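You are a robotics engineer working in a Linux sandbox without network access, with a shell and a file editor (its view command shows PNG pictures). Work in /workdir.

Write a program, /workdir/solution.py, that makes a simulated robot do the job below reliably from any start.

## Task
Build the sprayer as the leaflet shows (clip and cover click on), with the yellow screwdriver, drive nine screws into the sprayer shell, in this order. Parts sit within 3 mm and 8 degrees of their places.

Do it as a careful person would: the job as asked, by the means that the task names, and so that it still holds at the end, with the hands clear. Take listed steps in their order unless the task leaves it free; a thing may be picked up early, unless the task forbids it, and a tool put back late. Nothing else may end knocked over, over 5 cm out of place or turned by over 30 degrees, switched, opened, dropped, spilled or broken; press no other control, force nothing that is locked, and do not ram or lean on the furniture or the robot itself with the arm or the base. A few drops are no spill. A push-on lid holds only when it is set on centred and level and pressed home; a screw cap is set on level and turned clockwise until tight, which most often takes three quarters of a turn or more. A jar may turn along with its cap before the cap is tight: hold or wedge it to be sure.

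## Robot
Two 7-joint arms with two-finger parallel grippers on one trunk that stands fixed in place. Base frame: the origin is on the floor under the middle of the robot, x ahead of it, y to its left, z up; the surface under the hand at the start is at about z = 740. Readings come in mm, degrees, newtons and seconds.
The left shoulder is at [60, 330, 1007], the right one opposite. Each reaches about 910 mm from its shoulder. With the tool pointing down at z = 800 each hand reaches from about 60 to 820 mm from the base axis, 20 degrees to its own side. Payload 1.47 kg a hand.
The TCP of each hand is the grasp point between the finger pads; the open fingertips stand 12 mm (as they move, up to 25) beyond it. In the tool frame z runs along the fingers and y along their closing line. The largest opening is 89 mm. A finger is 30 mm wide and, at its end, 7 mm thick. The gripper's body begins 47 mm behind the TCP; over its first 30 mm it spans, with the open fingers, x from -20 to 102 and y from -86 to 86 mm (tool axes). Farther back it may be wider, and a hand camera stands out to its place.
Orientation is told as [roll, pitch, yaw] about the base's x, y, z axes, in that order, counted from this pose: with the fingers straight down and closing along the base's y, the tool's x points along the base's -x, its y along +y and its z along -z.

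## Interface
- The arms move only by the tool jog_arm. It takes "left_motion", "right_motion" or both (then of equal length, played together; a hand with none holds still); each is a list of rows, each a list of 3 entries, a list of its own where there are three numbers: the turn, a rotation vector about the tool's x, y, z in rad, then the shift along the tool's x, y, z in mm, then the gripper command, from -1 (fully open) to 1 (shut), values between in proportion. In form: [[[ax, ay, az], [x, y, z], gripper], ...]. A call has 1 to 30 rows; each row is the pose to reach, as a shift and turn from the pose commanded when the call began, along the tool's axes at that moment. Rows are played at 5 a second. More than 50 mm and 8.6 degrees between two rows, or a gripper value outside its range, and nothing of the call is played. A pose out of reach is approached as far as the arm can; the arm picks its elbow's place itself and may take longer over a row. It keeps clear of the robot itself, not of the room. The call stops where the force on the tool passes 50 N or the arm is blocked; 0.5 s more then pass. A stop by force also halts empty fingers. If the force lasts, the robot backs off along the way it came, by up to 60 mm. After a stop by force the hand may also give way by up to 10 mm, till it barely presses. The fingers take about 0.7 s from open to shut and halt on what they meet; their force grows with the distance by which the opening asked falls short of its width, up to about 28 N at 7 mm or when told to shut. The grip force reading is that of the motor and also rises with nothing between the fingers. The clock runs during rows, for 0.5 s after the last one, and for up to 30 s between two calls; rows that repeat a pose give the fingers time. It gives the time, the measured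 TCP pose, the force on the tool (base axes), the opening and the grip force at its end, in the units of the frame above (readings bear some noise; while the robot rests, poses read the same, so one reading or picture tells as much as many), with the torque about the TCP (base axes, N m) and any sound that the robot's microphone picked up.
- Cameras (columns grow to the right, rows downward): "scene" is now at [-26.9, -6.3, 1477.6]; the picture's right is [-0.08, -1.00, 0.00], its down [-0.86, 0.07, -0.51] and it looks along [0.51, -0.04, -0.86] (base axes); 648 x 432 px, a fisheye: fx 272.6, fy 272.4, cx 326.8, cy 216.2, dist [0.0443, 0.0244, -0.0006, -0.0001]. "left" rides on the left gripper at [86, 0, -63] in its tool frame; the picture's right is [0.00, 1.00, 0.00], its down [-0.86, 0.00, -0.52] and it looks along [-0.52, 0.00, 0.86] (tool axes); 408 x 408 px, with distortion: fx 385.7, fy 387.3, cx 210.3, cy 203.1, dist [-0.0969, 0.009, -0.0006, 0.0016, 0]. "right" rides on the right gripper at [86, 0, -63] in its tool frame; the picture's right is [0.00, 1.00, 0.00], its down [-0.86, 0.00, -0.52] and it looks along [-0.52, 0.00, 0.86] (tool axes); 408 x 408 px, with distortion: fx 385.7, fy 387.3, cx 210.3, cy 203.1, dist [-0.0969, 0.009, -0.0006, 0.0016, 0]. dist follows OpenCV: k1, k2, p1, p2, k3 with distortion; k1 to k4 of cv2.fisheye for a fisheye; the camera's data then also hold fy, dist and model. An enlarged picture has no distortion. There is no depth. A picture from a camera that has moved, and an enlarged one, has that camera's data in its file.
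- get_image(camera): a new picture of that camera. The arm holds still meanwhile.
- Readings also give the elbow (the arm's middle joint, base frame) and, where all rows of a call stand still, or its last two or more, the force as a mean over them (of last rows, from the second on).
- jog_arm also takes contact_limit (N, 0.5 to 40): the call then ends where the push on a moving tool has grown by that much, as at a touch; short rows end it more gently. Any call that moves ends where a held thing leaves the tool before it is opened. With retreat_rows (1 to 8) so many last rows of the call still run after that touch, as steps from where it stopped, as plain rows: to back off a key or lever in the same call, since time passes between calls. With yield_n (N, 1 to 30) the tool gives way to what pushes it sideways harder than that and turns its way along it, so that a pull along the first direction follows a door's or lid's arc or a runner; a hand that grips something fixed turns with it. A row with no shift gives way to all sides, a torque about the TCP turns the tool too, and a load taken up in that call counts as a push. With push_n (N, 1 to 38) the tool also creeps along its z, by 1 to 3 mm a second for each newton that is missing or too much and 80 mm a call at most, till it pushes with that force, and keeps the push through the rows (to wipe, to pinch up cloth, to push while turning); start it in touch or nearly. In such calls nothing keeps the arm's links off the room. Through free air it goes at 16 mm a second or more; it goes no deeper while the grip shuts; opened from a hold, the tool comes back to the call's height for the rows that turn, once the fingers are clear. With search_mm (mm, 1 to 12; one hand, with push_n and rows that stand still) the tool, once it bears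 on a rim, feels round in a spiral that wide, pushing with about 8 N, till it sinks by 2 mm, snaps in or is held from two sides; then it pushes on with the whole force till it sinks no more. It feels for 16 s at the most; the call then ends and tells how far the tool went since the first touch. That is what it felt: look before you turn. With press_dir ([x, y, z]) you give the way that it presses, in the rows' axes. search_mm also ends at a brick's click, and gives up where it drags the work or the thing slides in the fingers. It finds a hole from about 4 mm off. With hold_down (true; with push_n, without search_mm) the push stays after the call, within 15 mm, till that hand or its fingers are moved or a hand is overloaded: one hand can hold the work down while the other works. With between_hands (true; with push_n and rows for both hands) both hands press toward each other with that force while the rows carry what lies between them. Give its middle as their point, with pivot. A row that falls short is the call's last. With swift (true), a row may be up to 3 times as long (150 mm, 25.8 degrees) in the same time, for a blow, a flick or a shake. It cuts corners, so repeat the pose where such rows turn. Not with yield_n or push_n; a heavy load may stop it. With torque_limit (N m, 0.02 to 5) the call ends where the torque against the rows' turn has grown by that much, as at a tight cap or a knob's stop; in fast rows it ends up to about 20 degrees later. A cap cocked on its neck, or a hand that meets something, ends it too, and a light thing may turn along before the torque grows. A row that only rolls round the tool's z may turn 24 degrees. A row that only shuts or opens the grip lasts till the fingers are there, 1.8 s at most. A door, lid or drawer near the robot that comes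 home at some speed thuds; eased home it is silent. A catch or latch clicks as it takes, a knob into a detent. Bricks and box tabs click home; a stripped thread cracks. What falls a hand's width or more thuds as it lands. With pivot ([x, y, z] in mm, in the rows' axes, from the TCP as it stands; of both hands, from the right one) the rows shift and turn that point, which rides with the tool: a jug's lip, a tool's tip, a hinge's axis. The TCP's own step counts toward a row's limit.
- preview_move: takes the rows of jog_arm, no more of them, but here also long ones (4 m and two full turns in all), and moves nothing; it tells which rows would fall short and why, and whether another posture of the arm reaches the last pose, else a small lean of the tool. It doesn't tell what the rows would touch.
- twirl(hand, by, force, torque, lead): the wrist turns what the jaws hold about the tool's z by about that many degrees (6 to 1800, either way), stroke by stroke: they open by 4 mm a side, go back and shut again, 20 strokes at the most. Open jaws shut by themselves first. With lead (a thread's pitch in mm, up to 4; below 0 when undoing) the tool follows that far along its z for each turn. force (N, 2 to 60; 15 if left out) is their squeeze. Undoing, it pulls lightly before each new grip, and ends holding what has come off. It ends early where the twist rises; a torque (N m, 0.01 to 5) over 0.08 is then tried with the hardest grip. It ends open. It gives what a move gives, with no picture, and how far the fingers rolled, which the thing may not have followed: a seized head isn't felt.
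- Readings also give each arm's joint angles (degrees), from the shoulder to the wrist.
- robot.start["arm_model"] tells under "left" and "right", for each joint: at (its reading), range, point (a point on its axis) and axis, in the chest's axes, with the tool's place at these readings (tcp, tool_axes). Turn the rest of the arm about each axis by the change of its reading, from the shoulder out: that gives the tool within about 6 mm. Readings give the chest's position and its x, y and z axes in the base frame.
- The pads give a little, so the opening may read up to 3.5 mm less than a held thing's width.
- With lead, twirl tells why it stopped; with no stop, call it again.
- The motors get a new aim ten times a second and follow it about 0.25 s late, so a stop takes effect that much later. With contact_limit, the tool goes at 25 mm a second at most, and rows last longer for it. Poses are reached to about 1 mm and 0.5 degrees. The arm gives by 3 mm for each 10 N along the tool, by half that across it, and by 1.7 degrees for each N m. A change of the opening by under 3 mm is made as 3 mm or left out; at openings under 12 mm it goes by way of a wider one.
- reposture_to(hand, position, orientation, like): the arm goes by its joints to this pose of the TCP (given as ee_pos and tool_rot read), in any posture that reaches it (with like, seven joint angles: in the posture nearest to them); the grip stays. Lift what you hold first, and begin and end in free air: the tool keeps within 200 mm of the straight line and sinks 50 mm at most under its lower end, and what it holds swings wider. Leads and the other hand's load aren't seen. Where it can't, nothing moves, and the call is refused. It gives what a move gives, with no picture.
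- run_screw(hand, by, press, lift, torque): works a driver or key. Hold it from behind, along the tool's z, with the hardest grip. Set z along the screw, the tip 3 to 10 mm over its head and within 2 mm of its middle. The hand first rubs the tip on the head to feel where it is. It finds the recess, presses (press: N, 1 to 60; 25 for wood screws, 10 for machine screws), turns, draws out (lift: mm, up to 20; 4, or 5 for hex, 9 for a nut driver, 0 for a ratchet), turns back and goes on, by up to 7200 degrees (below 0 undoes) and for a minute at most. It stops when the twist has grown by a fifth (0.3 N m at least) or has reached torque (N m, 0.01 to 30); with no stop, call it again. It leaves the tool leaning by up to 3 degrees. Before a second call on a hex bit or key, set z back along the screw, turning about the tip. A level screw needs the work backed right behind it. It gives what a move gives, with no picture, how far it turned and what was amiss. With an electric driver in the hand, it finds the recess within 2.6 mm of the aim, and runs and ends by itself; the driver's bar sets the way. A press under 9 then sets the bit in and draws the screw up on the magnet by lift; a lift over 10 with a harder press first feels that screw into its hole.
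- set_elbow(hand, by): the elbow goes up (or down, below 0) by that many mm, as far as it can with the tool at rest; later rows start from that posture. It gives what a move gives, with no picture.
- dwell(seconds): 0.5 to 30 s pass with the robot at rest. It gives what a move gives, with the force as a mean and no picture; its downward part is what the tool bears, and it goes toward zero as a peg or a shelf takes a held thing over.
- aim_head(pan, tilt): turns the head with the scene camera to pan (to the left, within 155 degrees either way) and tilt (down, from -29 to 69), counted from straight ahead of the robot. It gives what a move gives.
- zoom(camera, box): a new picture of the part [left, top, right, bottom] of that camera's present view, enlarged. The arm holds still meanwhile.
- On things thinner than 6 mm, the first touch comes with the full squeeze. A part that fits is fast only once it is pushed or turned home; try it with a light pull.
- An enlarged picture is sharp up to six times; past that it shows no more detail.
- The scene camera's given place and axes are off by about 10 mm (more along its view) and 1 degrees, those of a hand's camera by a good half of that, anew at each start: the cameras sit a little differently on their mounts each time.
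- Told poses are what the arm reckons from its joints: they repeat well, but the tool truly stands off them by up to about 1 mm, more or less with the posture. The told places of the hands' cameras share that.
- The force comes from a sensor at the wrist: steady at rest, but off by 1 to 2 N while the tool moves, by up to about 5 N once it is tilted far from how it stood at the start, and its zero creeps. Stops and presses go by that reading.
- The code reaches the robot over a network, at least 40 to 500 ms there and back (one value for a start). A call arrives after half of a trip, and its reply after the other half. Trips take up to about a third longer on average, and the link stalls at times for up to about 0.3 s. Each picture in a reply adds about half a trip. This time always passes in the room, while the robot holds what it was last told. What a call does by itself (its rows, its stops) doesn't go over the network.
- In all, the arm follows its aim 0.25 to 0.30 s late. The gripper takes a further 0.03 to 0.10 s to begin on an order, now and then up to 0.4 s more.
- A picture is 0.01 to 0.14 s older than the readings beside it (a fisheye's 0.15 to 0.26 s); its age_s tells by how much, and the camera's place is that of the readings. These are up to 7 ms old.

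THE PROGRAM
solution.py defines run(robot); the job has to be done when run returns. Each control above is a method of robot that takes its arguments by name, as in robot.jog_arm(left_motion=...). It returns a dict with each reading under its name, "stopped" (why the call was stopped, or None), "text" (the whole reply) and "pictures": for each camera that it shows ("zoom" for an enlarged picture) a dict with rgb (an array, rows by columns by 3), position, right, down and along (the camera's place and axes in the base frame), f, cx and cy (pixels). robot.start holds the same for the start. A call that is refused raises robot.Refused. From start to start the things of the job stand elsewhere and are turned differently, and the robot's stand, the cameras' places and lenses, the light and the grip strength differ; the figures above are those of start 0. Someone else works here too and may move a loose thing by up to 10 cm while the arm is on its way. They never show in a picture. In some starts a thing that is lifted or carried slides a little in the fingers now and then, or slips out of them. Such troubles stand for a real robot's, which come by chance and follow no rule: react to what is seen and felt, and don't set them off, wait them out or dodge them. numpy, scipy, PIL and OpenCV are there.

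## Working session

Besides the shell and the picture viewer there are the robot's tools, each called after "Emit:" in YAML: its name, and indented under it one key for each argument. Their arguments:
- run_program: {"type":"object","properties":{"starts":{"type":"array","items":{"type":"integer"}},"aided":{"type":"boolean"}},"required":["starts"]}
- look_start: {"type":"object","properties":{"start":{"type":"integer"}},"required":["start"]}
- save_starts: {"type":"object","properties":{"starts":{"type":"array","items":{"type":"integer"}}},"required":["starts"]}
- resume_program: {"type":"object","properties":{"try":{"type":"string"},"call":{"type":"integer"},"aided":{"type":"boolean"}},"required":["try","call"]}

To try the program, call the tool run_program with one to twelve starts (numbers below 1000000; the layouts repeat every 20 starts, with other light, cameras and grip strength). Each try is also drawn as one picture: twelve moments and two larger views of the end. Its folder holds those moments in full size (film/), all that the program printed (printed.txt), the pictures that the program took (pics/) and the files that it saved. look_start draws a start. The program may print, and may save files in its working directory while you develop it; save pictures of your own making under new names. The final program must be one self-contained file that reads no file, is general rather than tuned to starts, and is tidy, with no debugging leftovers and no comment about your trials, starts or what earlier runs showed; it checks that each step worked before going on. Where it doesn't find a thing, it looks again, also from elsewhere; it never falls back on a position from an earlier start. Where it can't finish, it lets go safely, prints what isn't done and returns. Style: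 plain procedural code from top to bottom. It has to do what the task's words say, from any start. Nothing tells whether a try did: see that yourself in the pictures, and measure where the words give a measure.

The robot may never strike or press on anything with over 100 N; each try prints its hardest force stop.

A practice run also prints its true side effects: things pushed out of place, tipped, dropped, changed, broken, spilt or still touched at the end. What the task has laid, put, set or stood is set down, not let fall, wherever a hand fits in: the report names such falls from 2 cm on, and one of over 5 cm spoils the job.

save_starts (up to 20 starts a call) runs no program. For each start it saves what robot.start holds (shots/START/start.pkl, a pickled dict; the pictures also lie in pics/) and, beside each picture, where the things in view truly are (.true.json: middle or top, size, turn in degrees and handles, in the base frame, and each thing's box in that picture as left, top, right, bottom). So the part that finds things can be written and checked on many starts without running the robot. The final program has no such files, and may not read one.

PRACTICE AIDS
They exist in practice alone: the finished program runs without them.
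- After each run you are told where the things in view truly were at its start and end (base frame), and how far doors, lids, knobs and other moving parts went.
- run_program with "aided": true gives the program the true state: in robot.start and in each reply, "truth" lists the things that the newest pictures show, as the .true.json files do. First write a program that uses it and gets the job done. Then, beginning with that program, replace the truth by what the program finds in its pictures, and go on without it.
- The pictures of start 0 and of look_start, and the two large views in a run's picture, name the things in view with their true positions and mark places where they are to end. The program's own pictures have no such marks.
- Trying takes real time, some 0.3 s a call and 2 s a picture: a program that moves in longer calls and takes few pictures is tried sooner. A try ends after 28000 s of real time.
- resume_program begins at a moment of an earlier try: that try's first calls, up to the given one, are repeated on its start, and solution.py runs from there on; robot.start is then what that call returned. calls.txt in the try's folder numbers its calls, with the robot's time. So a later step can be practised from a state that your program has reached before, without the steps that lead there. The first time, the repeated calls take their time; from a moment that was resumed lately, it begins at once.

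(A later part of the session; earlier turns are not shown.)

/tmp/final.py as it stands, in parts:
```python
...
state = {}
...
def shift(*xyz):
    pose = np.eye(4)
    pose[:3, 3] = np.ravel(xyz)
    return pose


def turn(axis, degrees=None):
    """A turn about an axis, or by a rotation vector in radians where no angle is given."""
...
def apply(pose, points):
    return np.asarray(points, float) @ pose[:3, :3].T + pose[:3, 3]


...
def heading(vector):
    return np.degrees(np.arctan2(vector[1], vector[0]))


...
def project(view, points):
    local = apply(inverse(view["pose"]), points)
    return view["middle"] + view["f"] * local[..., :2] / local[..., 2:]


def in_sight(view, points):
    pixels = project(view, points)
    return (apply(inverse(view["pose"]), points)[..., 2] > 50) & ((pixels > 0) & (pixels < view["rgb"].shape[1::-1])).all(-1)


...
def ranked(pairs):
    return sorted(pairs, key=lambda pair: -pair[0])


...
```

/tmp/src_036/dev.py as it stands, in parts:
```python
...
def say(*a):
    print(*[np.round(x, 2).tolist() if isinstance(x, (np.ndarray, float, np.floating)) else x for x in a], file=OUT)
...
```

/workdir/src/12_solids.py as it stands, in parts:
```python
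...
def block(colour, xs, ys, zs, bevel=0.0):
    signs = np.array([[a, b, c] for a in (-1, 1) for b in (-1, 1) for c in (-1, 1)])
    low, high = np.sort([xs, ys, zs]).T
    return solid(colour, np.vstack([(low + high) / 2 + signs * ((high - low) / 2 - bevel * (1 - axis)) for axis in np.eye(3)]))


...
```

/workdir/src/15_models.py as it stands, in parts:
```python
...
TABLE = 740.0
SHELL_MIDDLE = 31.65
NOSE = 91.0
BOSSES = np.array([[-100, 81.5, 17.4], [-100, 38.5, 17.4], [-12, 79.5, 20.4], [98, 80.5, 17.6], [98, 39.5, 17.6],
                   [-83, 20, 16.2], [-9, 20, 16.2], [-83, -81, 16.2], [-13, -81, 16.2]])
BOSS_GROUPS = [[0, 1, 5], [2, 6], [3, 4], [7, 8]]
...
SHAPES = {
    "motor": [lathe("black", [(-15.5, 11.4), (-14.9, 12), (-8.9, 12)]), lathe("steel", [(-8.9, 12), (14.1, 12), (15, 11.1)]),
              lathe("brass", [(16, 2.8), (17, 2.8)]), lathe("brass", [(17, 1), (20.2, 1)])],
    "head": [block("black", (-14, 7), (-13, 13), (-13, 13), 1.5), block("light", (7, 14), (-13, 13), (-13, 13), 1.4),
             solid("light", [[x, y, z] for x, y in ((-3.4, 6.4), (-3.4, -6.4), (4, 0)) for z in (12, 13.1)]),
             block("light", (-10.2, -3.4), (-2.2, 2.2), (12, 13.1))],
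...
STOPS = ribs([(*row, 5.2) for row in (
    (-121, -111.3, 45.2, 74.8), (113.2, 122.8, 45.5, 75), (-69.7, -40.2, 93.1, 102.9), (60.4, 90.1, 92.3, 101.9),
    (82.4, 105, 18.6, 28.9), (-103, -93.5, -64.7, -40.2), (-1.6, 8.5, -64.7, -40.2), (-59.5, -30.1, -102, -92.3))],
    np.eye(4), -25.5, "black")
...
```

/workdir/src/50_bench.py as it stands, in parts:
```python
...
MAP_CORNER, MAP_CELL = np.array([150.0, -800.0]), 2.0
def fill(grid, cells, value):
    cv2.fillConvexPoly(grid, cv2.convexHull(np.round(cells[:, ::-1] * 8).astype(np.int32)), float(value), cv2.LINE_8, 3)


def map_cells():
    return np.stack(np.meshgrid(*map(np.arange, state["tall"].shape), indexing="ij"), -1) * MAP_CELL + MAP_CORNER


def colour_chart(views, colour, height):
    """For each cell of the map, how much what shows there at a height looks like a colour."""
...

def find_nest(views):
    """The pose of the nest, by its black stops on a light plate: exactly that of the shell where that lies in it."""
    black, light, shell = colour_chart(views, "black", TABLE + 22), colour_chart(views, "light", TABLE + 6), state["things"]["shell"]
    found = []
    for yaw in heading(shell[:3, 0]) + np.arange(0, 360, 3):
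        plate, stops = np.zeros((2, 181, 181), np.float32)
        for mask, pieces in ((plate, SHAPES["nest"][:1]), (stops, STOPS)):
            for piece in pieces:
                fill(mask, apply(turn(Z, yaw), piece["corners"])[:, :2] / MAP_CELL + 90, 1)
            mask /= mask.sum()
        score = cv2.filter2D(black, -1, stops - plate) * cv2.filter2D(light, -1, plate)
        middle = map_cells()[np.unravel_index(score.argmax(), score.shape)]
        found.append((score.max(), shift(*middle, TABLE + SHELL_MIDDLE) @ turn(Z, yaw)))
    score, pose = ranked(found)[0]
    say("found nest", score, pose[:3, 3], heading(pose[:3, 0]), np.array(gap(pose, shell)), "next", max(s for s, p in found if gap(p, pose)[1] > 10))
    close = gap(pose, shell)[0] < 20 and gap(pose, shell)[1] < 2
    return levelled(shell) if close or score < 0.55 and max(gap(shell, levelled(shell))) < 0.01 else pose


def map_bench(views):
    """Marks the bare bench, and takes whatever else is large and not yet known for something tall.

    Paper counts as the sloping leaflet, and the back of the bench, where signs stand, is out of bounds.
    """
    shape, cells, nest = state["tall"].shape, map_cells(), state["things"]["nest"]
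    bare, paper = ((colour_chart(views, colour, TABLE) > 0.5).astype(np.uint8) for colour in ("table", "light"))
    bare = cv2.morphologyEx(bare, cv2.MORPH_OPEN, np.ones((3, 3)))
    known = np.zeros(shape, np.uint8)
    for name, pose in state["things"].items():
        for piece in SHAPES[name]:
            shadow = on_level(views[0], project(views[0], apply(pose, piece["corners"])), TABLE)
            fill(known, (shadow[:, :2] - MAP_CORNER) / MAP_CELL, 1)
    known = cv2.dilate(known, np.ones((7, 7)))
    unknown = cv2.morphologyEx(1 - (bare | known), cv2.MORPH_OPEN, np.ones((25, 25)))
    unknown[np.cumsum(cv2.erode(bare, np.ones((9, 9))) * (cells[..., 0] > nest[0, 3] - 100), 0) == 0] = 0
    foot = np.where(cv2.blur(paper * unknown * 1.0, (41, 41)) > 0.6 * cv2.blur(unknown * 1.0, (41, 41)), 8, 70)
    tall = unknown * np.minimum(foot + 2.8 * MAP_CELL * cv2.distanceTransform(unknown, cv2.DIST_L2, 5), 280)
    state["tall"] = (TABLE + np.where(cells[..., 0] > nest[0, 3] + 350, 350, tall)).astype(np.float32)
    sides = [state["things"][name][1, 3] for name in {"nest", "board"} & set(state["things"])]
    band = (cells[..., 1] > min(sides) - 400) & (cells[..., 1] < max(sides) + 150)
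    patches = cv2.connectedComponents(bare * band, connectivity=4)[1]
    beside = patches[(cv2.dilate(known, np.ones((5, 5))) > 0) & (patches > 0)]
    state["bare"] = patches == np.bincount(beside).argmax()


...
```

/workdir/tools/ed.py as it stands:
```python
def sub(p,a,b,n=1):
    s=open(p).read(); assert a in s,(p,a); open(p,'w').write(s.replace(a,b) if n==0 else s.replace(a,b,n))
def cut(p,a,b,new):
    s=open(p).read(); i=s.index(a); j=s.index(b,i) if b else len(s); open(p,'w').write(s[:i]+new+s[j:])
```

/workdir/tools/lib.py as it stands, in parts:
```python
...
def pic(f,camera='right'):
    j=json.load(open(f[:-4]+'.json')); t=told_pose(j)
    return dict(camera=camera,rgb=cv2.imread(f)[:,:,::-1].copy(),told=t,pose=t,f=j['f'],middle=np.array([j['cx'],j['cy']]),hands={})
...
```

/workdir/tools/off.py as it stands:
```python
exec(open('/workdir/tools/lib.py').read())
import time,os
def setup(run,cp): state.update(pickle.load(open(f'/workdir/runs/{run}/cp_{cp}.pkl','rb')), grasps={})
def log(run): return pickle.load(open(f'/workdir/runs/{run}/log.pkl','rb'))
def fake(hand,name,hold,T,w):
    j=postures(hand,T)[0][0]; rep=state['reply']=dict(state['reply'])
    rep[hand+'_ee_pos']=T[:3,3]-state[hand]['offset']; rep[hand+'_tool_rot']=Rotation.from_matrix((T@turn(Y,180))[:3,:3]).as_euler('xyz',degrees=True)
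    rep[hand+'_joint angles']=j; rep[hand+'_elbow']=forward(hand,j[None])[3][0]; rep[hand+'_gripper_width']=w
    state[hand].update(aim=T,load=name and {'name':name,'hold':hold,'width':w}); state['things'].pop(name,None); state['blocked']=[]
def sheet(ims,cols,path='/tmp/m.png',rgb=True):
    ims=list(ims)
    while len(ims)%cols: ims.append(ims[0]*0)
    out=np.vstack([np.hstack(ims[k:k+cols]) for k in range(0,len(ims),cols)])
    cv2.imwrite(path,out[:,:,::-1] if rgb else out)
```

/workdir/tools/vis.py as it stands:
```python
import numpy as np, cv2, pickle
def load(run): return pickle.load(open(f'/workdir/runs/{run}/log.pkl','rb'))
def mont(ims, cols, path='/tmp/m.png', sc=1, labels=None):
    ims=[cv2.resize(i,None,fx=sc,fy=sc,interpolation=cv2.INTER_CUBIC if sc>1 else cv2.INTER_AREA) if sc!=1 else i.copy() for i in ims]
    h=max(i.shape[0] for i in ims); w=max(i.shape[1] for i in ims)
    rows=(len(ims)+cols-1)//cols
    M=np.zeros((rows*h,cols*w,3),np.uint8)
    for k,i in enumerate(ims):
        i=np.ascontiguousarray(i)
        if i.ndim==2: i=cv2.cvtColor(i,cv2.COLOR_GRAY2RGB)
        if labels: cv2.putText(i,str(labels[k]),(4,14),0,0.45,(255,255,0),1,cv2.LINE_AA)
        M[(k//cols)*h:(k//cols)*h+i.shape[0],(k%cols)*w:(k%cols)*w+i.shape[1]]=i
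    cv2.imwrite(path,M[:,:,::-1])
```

```bash
cd /workdir && cat tools/lib.py tools/summ.py; cat runs/039_start52/printed.txt | head -40; cat /tmp/k1.py
```

```text
import sys,glob,pickle
sys.path.insert(0,'/workdir/tools')
from vis import *
for _f in sorted(glob.glob('/workdir/src/[0-9]*.py')): exec(compile(open(_f).read(),_f,'exec'))
np.set_printoptions(precision=2,suppress=True,linewidth=170)
def ortho(view, frame, u0, u1, v0, v1, w, ppm=12, grid=5):
    """top-down resample in a frame at height w; u to the right, v up"""
    us=u0+(np.arange(int((u1-u0)*ppm))+.5)/ppm; vs=v1-(np.arange(int((v1-v0)*ppm))+.5)/ppm
    U,V=np.meshgrid(us,vs); px=project(view,apply(frame,np.stack([U,V,np.full_like(U,w)],-1))).astype(np.float32)
    im=cv2.remap(view['rgb'],px[...,0],px[...,1],cv2.INTER_CUBIC)
    if grid:
        for u in np.arange(np.ceil(u0),u1):
            x=int((u-u0)*ppm); big=u%grid==0
            cv2.line(im,(x,0),(x,10 if big else 4),(255,255,0),1)
            if u%(2*grid)==0: cv2.putText(im,'%d'%u,(x-10,24),0,0.4,(255,255,0),1,cv2.LINE_AA)
        for v in np.arange(np.ceil(v0),v1):
            y=int((v1-v)*ppm); big=v%grid==0
            cv2.line(im,(0,y),(10 if big else 4,y),(255,255,0),1)
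            if v%(2*grid)==0: cv2.putText(im,'%d'%v,(12,y+4),0,0.4,(255,255,0),1,cv2.LINE_AA)
    return im
def stretch(im,lo=1,hi=99.5):
    a,b=np.percentile(im,[lo,hi]); return np.clip((im.astype(float)-a)/(b-a)*255,0,255).astype(np.uint8)
def overlay(view,pieces,pose,k=2,others=(),img=None):
    im=cv2.resize(view['rgb'],None,fx=k,fy=k,interpolation=cv2.INTER_CUBIC) if img is None else img
    p,a,c=outline(pieces,pose,view,list(others)+fingers_in(view))
    for q in project(view,p): cv2.circle(im,tuple(int(round(x*16)) for x in (q+.5)*k-.5),14,(255,0,255),-1,cv2.LINE_AA,4)
    return im
def around(view,im,point,field,k=2,size=300):
    q=(project(view,point)+.5)*k; h=field*scale_at(view,point)*k/2
    M=np.array([[size/(2*h),0,size/2-q[0]*size/(2*h)],[0,size/(2*h),size/2-q[1]*size/(2*h)]])
    return cv2.warpAffine(im,M,(size,size),flags=cv2.INTER_LINEAR)
def ypr(p): return Rotation.from_matrix(p[:3,:3]).as_euler('ZYX',degrees=True)
NAMES={'motor':'pump motor','head':'pump head','clip':'orange motor clip','filter':'line filter','green':'green circuit board','jet':'brass jet','lamp':'blue lamp board','black':'black contact','red':'red contact','cell':'sprayer cell','switch':'teal micro switch','driver':'yellow screwdriver','cover':'sprayer cover'}
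import json
def pic(f,camera='right'):
    j=json.load(open(f[:-4]+'.json')); t=told_pose(j)
    return dict(camera=camera,rgb=cv2.imread(f)[:,:,::-1].copy(),told=t,pose=t,f=j['f'],middle=np.array([j['cx'],j['cy']]),hands={})
def say(*a): print(*[np.round(x, 2).tolist() if isinstance(x, (np.ndarray, float)) else x for x in a])
def keep(v,t): return v
def ypr_(p): return ypr(p)
TRUTH={}
def truth_of(n): return ""
import sys,glob,re,os
for d in sorted(glob.glob('/workdir/runs/%s_start*'%sys.argv[1]), key=lambda s:int(s.split('start')[-1])):
    if len(sys.argv)>2 and d.split('start')[-1] not in sys.argv[2:]: continue
    L=open(d+'/out.txt').read().split('\n'); print('##',os.path.basename(d)); part=''
    seats=[]
    for l in L:
        s=l.strip()
        if s.startswith('====='): part=s.split()[1]
        if s.startswith('CHECKPOINT screws'): part='screws'
        show=any(k in s for k in ('TROUBLE','FAILED','DONE','RECHECK','let go','NEW KEYS','refused','via ','spots','CHAOS'))
        if s.startswith('>') and 'snap' not in s and 'left the tool' not in s: show=True
        if s.startswith('placed') and int(s.split()[2])>0: show=True
        if s.startswith('well ') and int(s.split()[2])>0: show=True
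        if s.startswith('plan ') and ' False ' in s: show=True; s=s[:40]
        if s.startswith('inspect') and float(s.split()[3])<1.4: show=True; s=s[:100]
        if s.startswith('seated') and float(s.split()[3])<1.15: show=True
        if s.startswith('watch cost') and not s.endswith('2'): show=True
        if s.startswith('level False'): show=True
        if show: print('  ',part,'|',s[:170])
    c=[float(l.split()[-1]) for l in L if 'screw contrast' in l][-9:]
    if c: print('   screws min %.2f'%min(c))
Stopped: a well of the cover was not made out. Not done: screws.
import cv2,glob,numpy as np,sys
ims=[]
ds=sorted(sum([glob.glob('/workdir/runs/%s_start*'%r) for r in sys.argv[1:]],[]))
for d in ds:
    f=sorted(glob.glob(d+'/film/*.png'))
    if not f: continue
    im=cv2.imread(f[-1]); h,w=im.shape[:2]
    im=cv2.resize(im[int(h*.12):int(h*.68),int(w*.25):int(w*.85)],(260,162),interpolation=cv2.INTER_AREA)
    cv2.putText(im,d.split('/')[-1].replace('start',''),(2,14),0,0.5,(0,255,255),1,cv2.LINE_AA); ims.append(im)
while len(ims)%6: ims.append(ims[0]*0)
cv2.imwrite('/tmp/m.png',np.vstack([np.hstack(ims[k:k+6]) for k in range(0,len(ims),6)]))
```

```bash
cd /workdir && cat > /tmp/a2.py <<'EOF'
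exec(open('/workdir/tools/off.py').read())
LEAF={0:(819,9,-79),1:(756,82,-84),2:(822,164,-89),5:(862,34,-89),11:(774,88,-93),12:(801,5,-98),13:(785,-42,-91),15:(769,2,-92),17:(736,33,-88)}
RUNS={0:'039_start60',1:'038_start41',2:'039_start62',5:'038_start45',11:'038_start51',12:'039_start52',13:'039_start53',15:'039_start55',17:'039_start57'}
def survey_of(run):
    fs=sorted(glob.glob(f'/workdir/runs/{run}/pics/*_zoom.json'))
    js=[(f,json.load(open(f))) for f in fs]
    sc=[(f,j) for f,j in js if j['position'][2]>1400]
    sc=sc[11:21]
    out=[]
    for f,j in sc:
        v=pic(f[:-5]+'.png','scene'); v['rgb']=np.clip(v['rgb']*state['scene']['gains'],0,255).astype(np.uint8); v['pose']=v['told']@state['scene']['error']; v['hands']={}
        out.append(v)
    return out
def orthomap(views):
    pts=np.dstack([map_cells(),np.full(state['tall'].shape,TABLE)]); im=np.zeros(state['tall'].shape+(3,),np.uint8)
    for v in views:
        px=project(v,pts).astype(np.float32); w=cv2.remap(v['rgb'],px[...,0],px[...,1],cv2.INTER_LINEAR); m=in_sight(v,pts)
        im[m]=w[m]
    return im
def drawleaf(im,n):
    x,y,a=LEAF[n]; LF=shift(x,y,740)@turn(Z,a)
    for s in np.linspace(-1,1,200):
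        for q in ([210*s,-96.5,0],[210*s,0,0],[210,96.5*s,0],[-210,96.5*s,0]):
            p=((apply(LF,q)[:2]-MAP_CORNER)/MAP_CELL).astype(int)
            if p[0]<450: im[p[0],p[1]]=(255,0,255)
if __name__=='__main__':
  ims=[]
  for n in (0,12,2,17):
    setup(RUNS[n],'shell'); vs=survey_of(RUNS[n])
    a=orthomap(vs); drawleaf(a,n)
    b=cv2.applyColorMap(np.clip((state['tall']-TABLE)/300*255,0,255).astype(np.uint8),cv2.COLORMAP_TURBO)[:,:,::-1].copy(); drawleaf(b,n)
    ims+=[a[::-1,::-1][:330],b[::-1,::-1][:330]]
  sheet(ims,2)
EOF
python /tmp/a2.py
```

```text
(no output)
```

View /tmp/m.png

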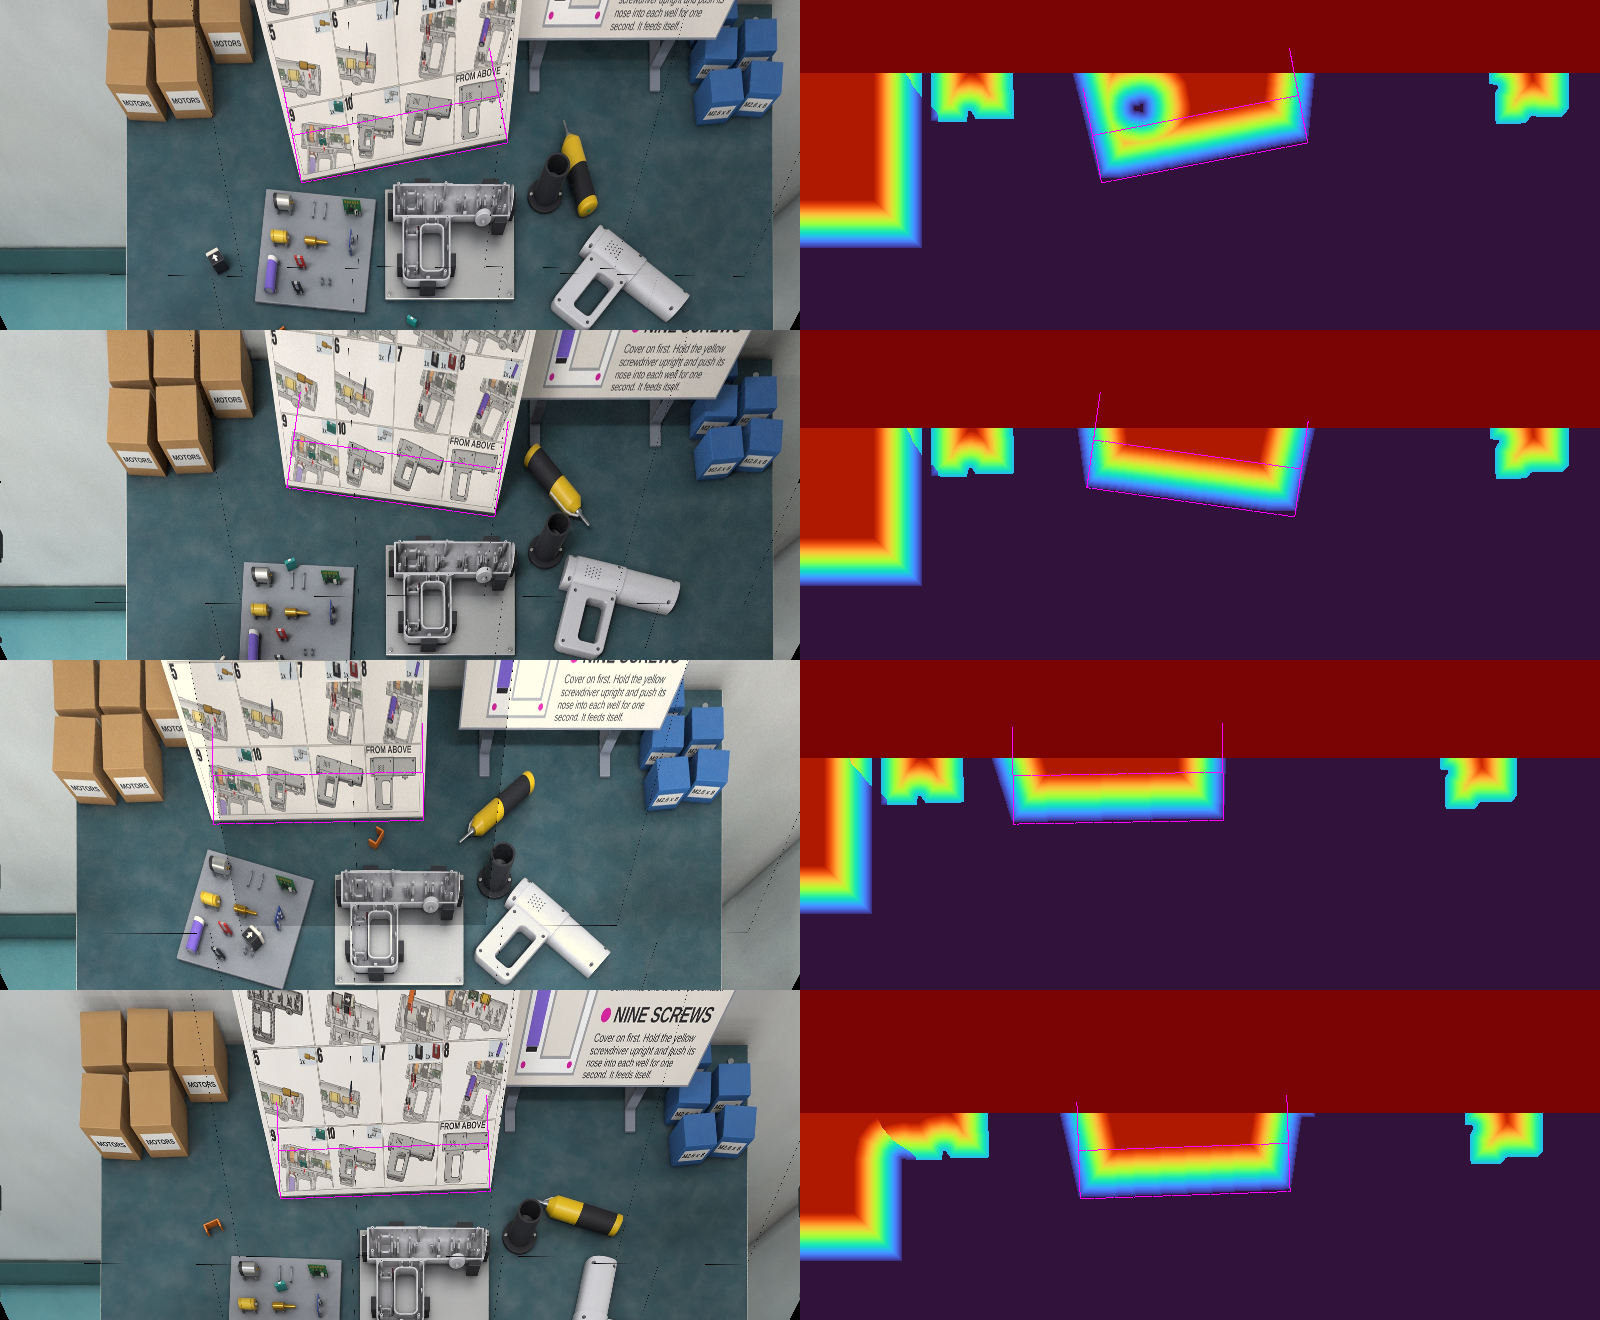

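```bash
cd /workdir && cat src/12_solids.py && cat > /tmp/e1.py <<'EOF'
exec(open('/workdir/tools/ed.py').read())
p='/workdir/src/50_bench.py'
cut(p,'def find_nest(views):','    score, pose = ranked(found)[0]\n    say("found nest"','''def stencil(pieces, yaw):
    """A filter that takes the mean of a chart over the footprint of some pieces, turned by a yaw."""
    mask = np.zeros((241, 241), np.float32)
    for piece in pieces:
        fill(mask, apply(turn(Z, yaw), piece["corners"])[:, :2] / MAP_CELL + 120, 1)
    return mask / mask.sum()


def peak(chart, height, yaw):
    """The highest score of a chart, and the pose that it stands for."""
    return chart.max(), shift(*MAP_CORNER + MAP_CELL * np.array(np.unravel_index(chart.argmax(), chart.shape)), height) @ turn(Z, yaw)


def find_nest(views):
    """The pose of the nest, by its black stops on a light plate: exactly that of the shell where that lies in it."""
    black, light, shell = colour_chart(views, "black", TABLE + 22), colour_chart(views, "light", TABLE + 6), state["things"]["shell"]
    found = []
    for yaw in heading(shell[:3, 0]) + np.arange(0, 360, 3):
        plate, stops = stencil(SHAPES["nest"][:1], yaw), stencil(STOPS, yaw)
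        found.append(peak(cv2.filter2D(black, -1, stops - plate) * cv2.filter2D(light, -1, plate), TABLE + SHELL_MIDDLE, yaw))
''')
sub(p,'def map_bench(views):','''def leaflet_heights(paper):
    """How high the leaflet stands over each cell of the map. It is a tent, and its foot shows as the straight front edge of the paper."""
    width, depth, height = LEAFLET
    foot, about = ([block("light", (-margin, 24), (-width / 2 - margin, width / 2 + margin), (0, 1))] for margin in (0, 24))
    score, pose = ranked([peak(cv2.filter2D(paper, -1, stencil(foot, yaw) - stencil(about, yaw), borderType=cv2.BORDER_CONSTANT), 0, yaw)
                          for yaw in np.arange(-30, 30.1, 0.5)])[0]
    say("found leaflet", score, apply(pose, [depth / 2, 0, 0]), heading(pose[:3, 0]) - 90)
    behind, aside = np.moveaxis((map_cells() - pose[:2, 3]) @ pose[:2, :2], -1, 0)
    return np.clip(8 + behind * 2 * height / depth, 0, height + 8) * (np.abs(aside) < width / 2 + 4) * (score > 0.25)


def map_bench(views):''')
sub(p,'''    state["tall"] = (TABLE + np.where(cells[..., 0] > nest[0, 3] + 350, 350, tall)).astype(np.float32)''',
'''    back = cells[..., 0] > nest[0, 3] + 350
    tall = np.maximum(tall, leaflet_heights((unknown * (foot < 70) * ~back).astype(np.float32)))
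    state["tall"] = (TABLE + np.where(back, 350, tall)).astype(np.float32)''')
sub('/workdir/src/15_models.py','NOSE = 91.0\n','NOSE = 91.0\nLEAFLET = (420, 193, 265)\n')
EOF
cat tools/ed.py; python /tmp/e1.py; sed -n 20,75p src/50_bench.py
```

```text
# ---------------------------------------------------------------- convex solids

def solid(colour, corners):
    """A convex piece: its corners, its planes, and points along its edges with the two faces that meet there."""
    corners = np.array(corners, float)
    hull = ConvexHull(corners)
    rim = []
    for face, (ends, adjacent) in enumerate(zip(hull.simplices, hull.neighbors)):
        for k, neighbour in enumerate(adjacent):
            first, second = hull.equations[[face, neighbour], :3]
            if face < neighbour and first @ second < 0.9999:
                a, b = corners[np.delete(ends, k)]
                length = np.linalg.norm(b - a)
                count = int(round(length / 1.5))
                rim += [[a + (b - a) * (j + 0.5) / count, (b - a) / length, first, second] for j in range(count)]
    return {"colour": colour, "corners": corners[hull.vertices], "rim": np.array(rim).reshape(-1, 4, 3),
            "planes": np.unique(hull.equations.round(4), axis=0)}


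def block(colour, xs, ys, zs, bevel=0.0):
    signs = np.array([[a, b, c] for a in (-1, 1) for b in (-1, 1) for c in (-1, 1)])
    low, high = np.sort([xs, ys, zs]).T
    return solid(colour, np.vstack([(low + high) / 2 + signs * ((high - low) / 2 - bevel * (1 - axis)) for axis in np.eye(3)]))


def lathe(colour, profile, pose=np.eye(4)):
    """A round piece about the x axis, from pairs of place and radius."""
    angles = np.linspace(0, 2 * np.pi, 32 if max(r for _, r in profile) > 5 else 12, endpoint=False)
    return solid(colour, apply(pose, [[x, r * np.cos(a), r * np.sin(a)] for x, r in profile for a in angles]))


def arch(colour, xs, middle, half_width, floor, height):
    """A vault along x with full shoulders."""
    angles = np.linspace(0.01, np.pi - 0.01, 21)
    across, up = np.sign(np.cos(angles)) * np.abs(np.cos(angles)) ** 0.6, np.sin(angles) ** 0.6
    return solid(colour, [[x, middle + half_width * a, floor + height * b] for x in xs for a, b in [(1, 0), (-1, 0), *zip(across, up)]])


def ribs(rows, pose, floor, colour="light"):
    """Blocks on a floor, from rows of x from, x to, y from, y to, top."""
    return [solid(colour, apply(pose, [[x, y, z] for x in row[:2] for y in row[2:4] for z in (floor, row[4])])) for row in rows]


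def posts(x, inner, outer, top):
    """Rows for the four posts of a cradle."""
    return [(a * x - 1.5, a * x + 1.5, b * inner, b * outer, top) for a in (-1, 1) for b in (-1, 1)]


def corners_of(pieces):
    return np.vstack([piece["corners"] for piece in pieces])


def cast(bodies, eye, rays):
    """Where rays from the eye first meet one of the (pieces, pose) bodies: multiple of the ray, colour, normal.

    Only the first body keeps its colours.
    """
    depth, colour, normal = np.full(len(rays), np.inf), np.full(len(rays), "", "U8"), np.zeros((len(rays), 3))
    for index, (pieces, pose) in enumerate(bodies):
        origin, local = apply(inverse(pose), eye), rays @ pose[:3, :3]
        for piece in pieces:
            planes = piece["planes"]
            facing = local @ planes[:, :3].T + 1e-12
            reach = -(planes[:, :3] @ origin + planes[:, 3]) / facing
            entry = np.where(facing < 0, reach, -np.inf)
            near = entry.max(1)
            hit = (near < np.where(facing > 0, reach, np.inf).min(1)) & (near < depth) & (near > 0)
            depth[hit], colour[hit] = near[hit], "other" if index else piece["colour"]
            normal[hit] = planes[entry[hit].argmax(1), :3] @ pose[:3, :3].T
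    return depth, colour, normal
def sub(p,a,b,n=1):
    s=open(p).read(); assert a in s,(p,a); open(p,'w').write(s.replace(a,b) if n==0 else s.replace(a,b,n))
def cut(p,a,b,new):
    s=open(p).read(); i=s.index(a); j=s.index(b,i) if b else len(s); open(p,'w').write(s[:i]+new+s[j:])
        pixels, smooth = project(view, points).astype(np.float32), cv2.GaussianBlur(view["rgb"], (0, 0), 1.5)
        charts.append(cv2.remap(likeness(smooth, colour), pixels[..., 0], pixels[..., 1], cv2.INTER_LINEAR))
    return np.max(charts, axis=0).astype(np.float32)


def stencil(pieces, yaw):
    """A filter that takes the mean of a chart over the footprint of some pieces, turned by a yaw."""
    mask = np.zeros((241, 241), np.float32)
    for piece in pieces:
        fill(mask, apply(turn(Z, yaw), piece["corners"])[:, :2] / MAP_CELL + 120, 1)
    return mask / mask.sum()


def peak(chart, height, yaw):
    """The highest score of a chart, and the pose that it stands for."""
    return chart.max(), shift(*MAP_CORNER + MAP_CELL * np.array(np.unravel_index(chart.argmax(), chart.shape)), height) @ turn(Z, yaw)


def find_nest(views):
    """The pose of the nest, by its black stops on a light plate: exactly that of the shell where that lies in it."""
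    black, light, shell = colour_chart(views, "black", TABLE + 22), colour_chart(views, "light", TABLE + 6), state["things"]["shell"]
    found = []
    for yaw in heading(shell[:3, 0]) + np.arange(0, 360, 3):
        plate, stops = stencil(SHAPES["nest"][:1], yaw), stencil(STOPS, yaw)
        found.append(peak(cv2.filter2D(black, -1, stops - plate) * cv2.filter2D(light, -1, plate), TABLE + SHELL_MIDDLE, yaw))
    score, pose = ranked(found)[0]
    say("found nest", score, pose[:3, 3], heading(pose[:3, 0]), np.array(gap(pose, shell)), "next", max(s for s, p in found if gap(p, pose)[1] > 10))
    close = gap(pose, shell)[0] < 20 and gap(pose, shell)[1] < 2
    return levelled(shell) if close or score < 0.55 and max(gap(shell, levelled(shell))) < 0.01 else pose


def leaflet_heights(paper):
    """How high the leaflet stands over each cell of the map. It is a tent, and its foot shows as the straight front edge of the paper."""
    width, depth, height = LEAFLET
    foot, about = ([block("light", (-margin, 24), (-width / 2 - margin, width / 2 + margin), (0, 1))] for margin in (0, 24))
    score, pose = ranked([peak(cv2.filter2D(paper, -1, stencil(foot, yaw) - stencil(about, yaw), borderType=cv2.BORDER_CONSTANT), 0, yaw)
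                          for yaw in np.arange(-30, 30.1, 0.5)])[0]
    say("found leaflet", score, apply(pose, [depth / 2, 0, 0]), heading(pose[:3, 0]) - 90)
    behind, aside = np.moveaxis((map_cells() - pose[:2, 3]) @ pose[:2, :2], -1, 0)
    return np.clip(8 + behind * 2 * height / depth, 0, height + 8) * (np.abs(aside) < width / 2 + 4) * (score > 0.25)


def map_bench(views):
    """Marks the bare bench, and takes whatever else is large and not yet known for something tall.

    Paper counts as the sloping leaflet, and the back of the bench, where signs stand, is out of bounds.
    """
    shape, cells, nest = state["tall"].shape, map_cells(), state["things"]["nest"]
    bare, paper = ((colour_chart(views, colour, TABLE) > 0.5).astype(np.uint8) for colour in ("table", "light"))
    bare = cv2.morphologyEx(bare, cv2.MORPH_OPEN, np.ones((3, 3)))
    known = np.zeros(shape, np.uint8)
    for name, pose in state["things"].items():
        for piece in SHAPES[name]:
            shadow = on_level(views[0], project(views[0], apply(pose, piece["corners"])), TABLE)
            fill(known, (shadow[:, :2] - MAP_CORNER) / MAP_CELL, 1)
    known = cv2.dilate(known, np.ones((7, 7)))
```

```bash
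cd /workdir && cat > /tmp/a3.py <<'EOF'
exec(open('/tmp/a2.py').read().split("if __name__")[0])
ims=[]
for d in sorted(glob.glob('/workdir/runs/03[789]_start*')):
    run=d.split('/')[-1]; n=int(run.split('start')[1])%20
    if not os.path.exists(d+'/cp_shell.pkl'): continue
    setup(run,'shell'); vs=survey_of(run)
    for k in ('clip','switch','head'): state['things'].pop(k,None)
    t=time.time(); print(run,n,LEAF.get(n),end=' '); map_bench(vs)
    if run in('039_start60','039_start52','039_start59','039_start54','038_start46','038_start47'):
        a=orthomap(vs)
        b=cv2.applyColorMap(np.clip((state['tall']-TABLE)/300*255,0,255).astype(np.uint8),cv2.COLORMAP_TURBO)[:,:,::-1].copy()
        a=(a*0.6+b*0.4).astype(np.uint8)
        if n in LEAF: drawleaf(a,n)
        ims+=[a[::-1,::-1][:330]]
print(time.time()-t)
sheet(ims,2)
EOF
python /tmp/a3.py
```

```text
037_start15 15 (769, 2, -92) found leaflet 0.508819 [772.44, 2.63, 0.0] -92.0
037_start20 0 (819, 9, -79) found leaflet 0.5103351 [820.73, 10.41, 0.0] -79.0
037_start33 13 (785, -42, -91) found leaflet 0.5199314 [788.49, -43.68, 0.0] -91.0
037_start35 15 (769, 2, -92) found leaflet 0.5055224 [772.44, 4.63, 0.0] -92.0
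037_start36 16 None found leaflet 0.5134536 [852.44, 60.63, 0.0] -92.0
037_start37 17 (736, 33, -88) found leaflet 0.51572305 [738.41, 36.21, 0.0] -87.5
037_start39 19 None found leaflet 0.5247926 [958.49, 41.68, 0.0] -89.0
037_start50 10 None found leaflet 0.508643 [884.26, -11.27, 0.0] -86.0
038_start41 1 (756, 82, -84) found leaflet 0.51486987 [757.88, 78.92, 0.0] -83.5
038_start42 2 (822, 164, -89) found leaflet 0.5179637 [824.49, 165.68, 0.0] -89.0
038_start43 3 None found leaflet 0.5213037 [888.41, -76.21, 0.0] -92.5
038_start44 4 None found leaflet 0.5126011 [818.03, -68.29, 0.0] -77.0
038_start45 5 (862, 34, -89) found leaflet 0.5159249 [864.49, 37.68, 0.0] -89.0
038_start46 6 None found leaflet 0.5200277 [888.44, -33.37, 0.0] -92.0
038_start47 7 None found leaflet 0.49631825 [864.49, 9.68, 0.0] -89.0
038_start48 8 None found leaflet 0.51323557 [985.44, -12.26, 0.0] -98.5
038_start49 9 None found leaflet 0.50572795 [826.44, 115.37, 0.0] -88.0
038_start51 11 (774, 88, -93) found leaflet 0.51559603 [776.37, 88.95, 0.0] -93.0
039_start52 12 (801, 5, -98) found leaflet 0.51148874 [805.67, 11.4, 0.0] -97.5
039_start53 13 (785, -42, -91) found leaflet 0.51895463 [788.49, -41.68, 0.0] -91.0
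039_start54 14 None found leaflet 0.5271248 [914.5, 90.0, 0.0] -90.0
039_start55 15 (769, 2, -92) found leaflet 0.49400833 [772.44, 6.63, 0.0] -92.0
039_start56 16 None found leaflet 0.5154013 [850.47, 59.47, 0.0] -91.5
039_start57 17 (736, 33, -88) found leaflet 0.5085152 [738.41, 36.21, 0.0] -87.5
039_start58 18 None found leaflet 0.51311356 [958.44, 34.63, 0.0] -92.0
039_start59 19 None found leaflet 0.5151487 [958.49, 41.68, 0.0] -89.0
039_start60 0 (819, 9, -79) found leaflet 0.51405835 [822.56, 7.24, 0.0] -78.5
039_start61 1 (756, 82, -84) found leaflet 0.51580715 [757.97, 84.09, 0.0] -84.0
039_start62 2 (822, 164, -89) found leaflet 0.5175929 [826.49, 163.68, 0.0] -89.0
039_start68 8 None found leaflet 0.5142486 [985.56, -9.43, 0.0] -98.0
2.4241507053375244
```

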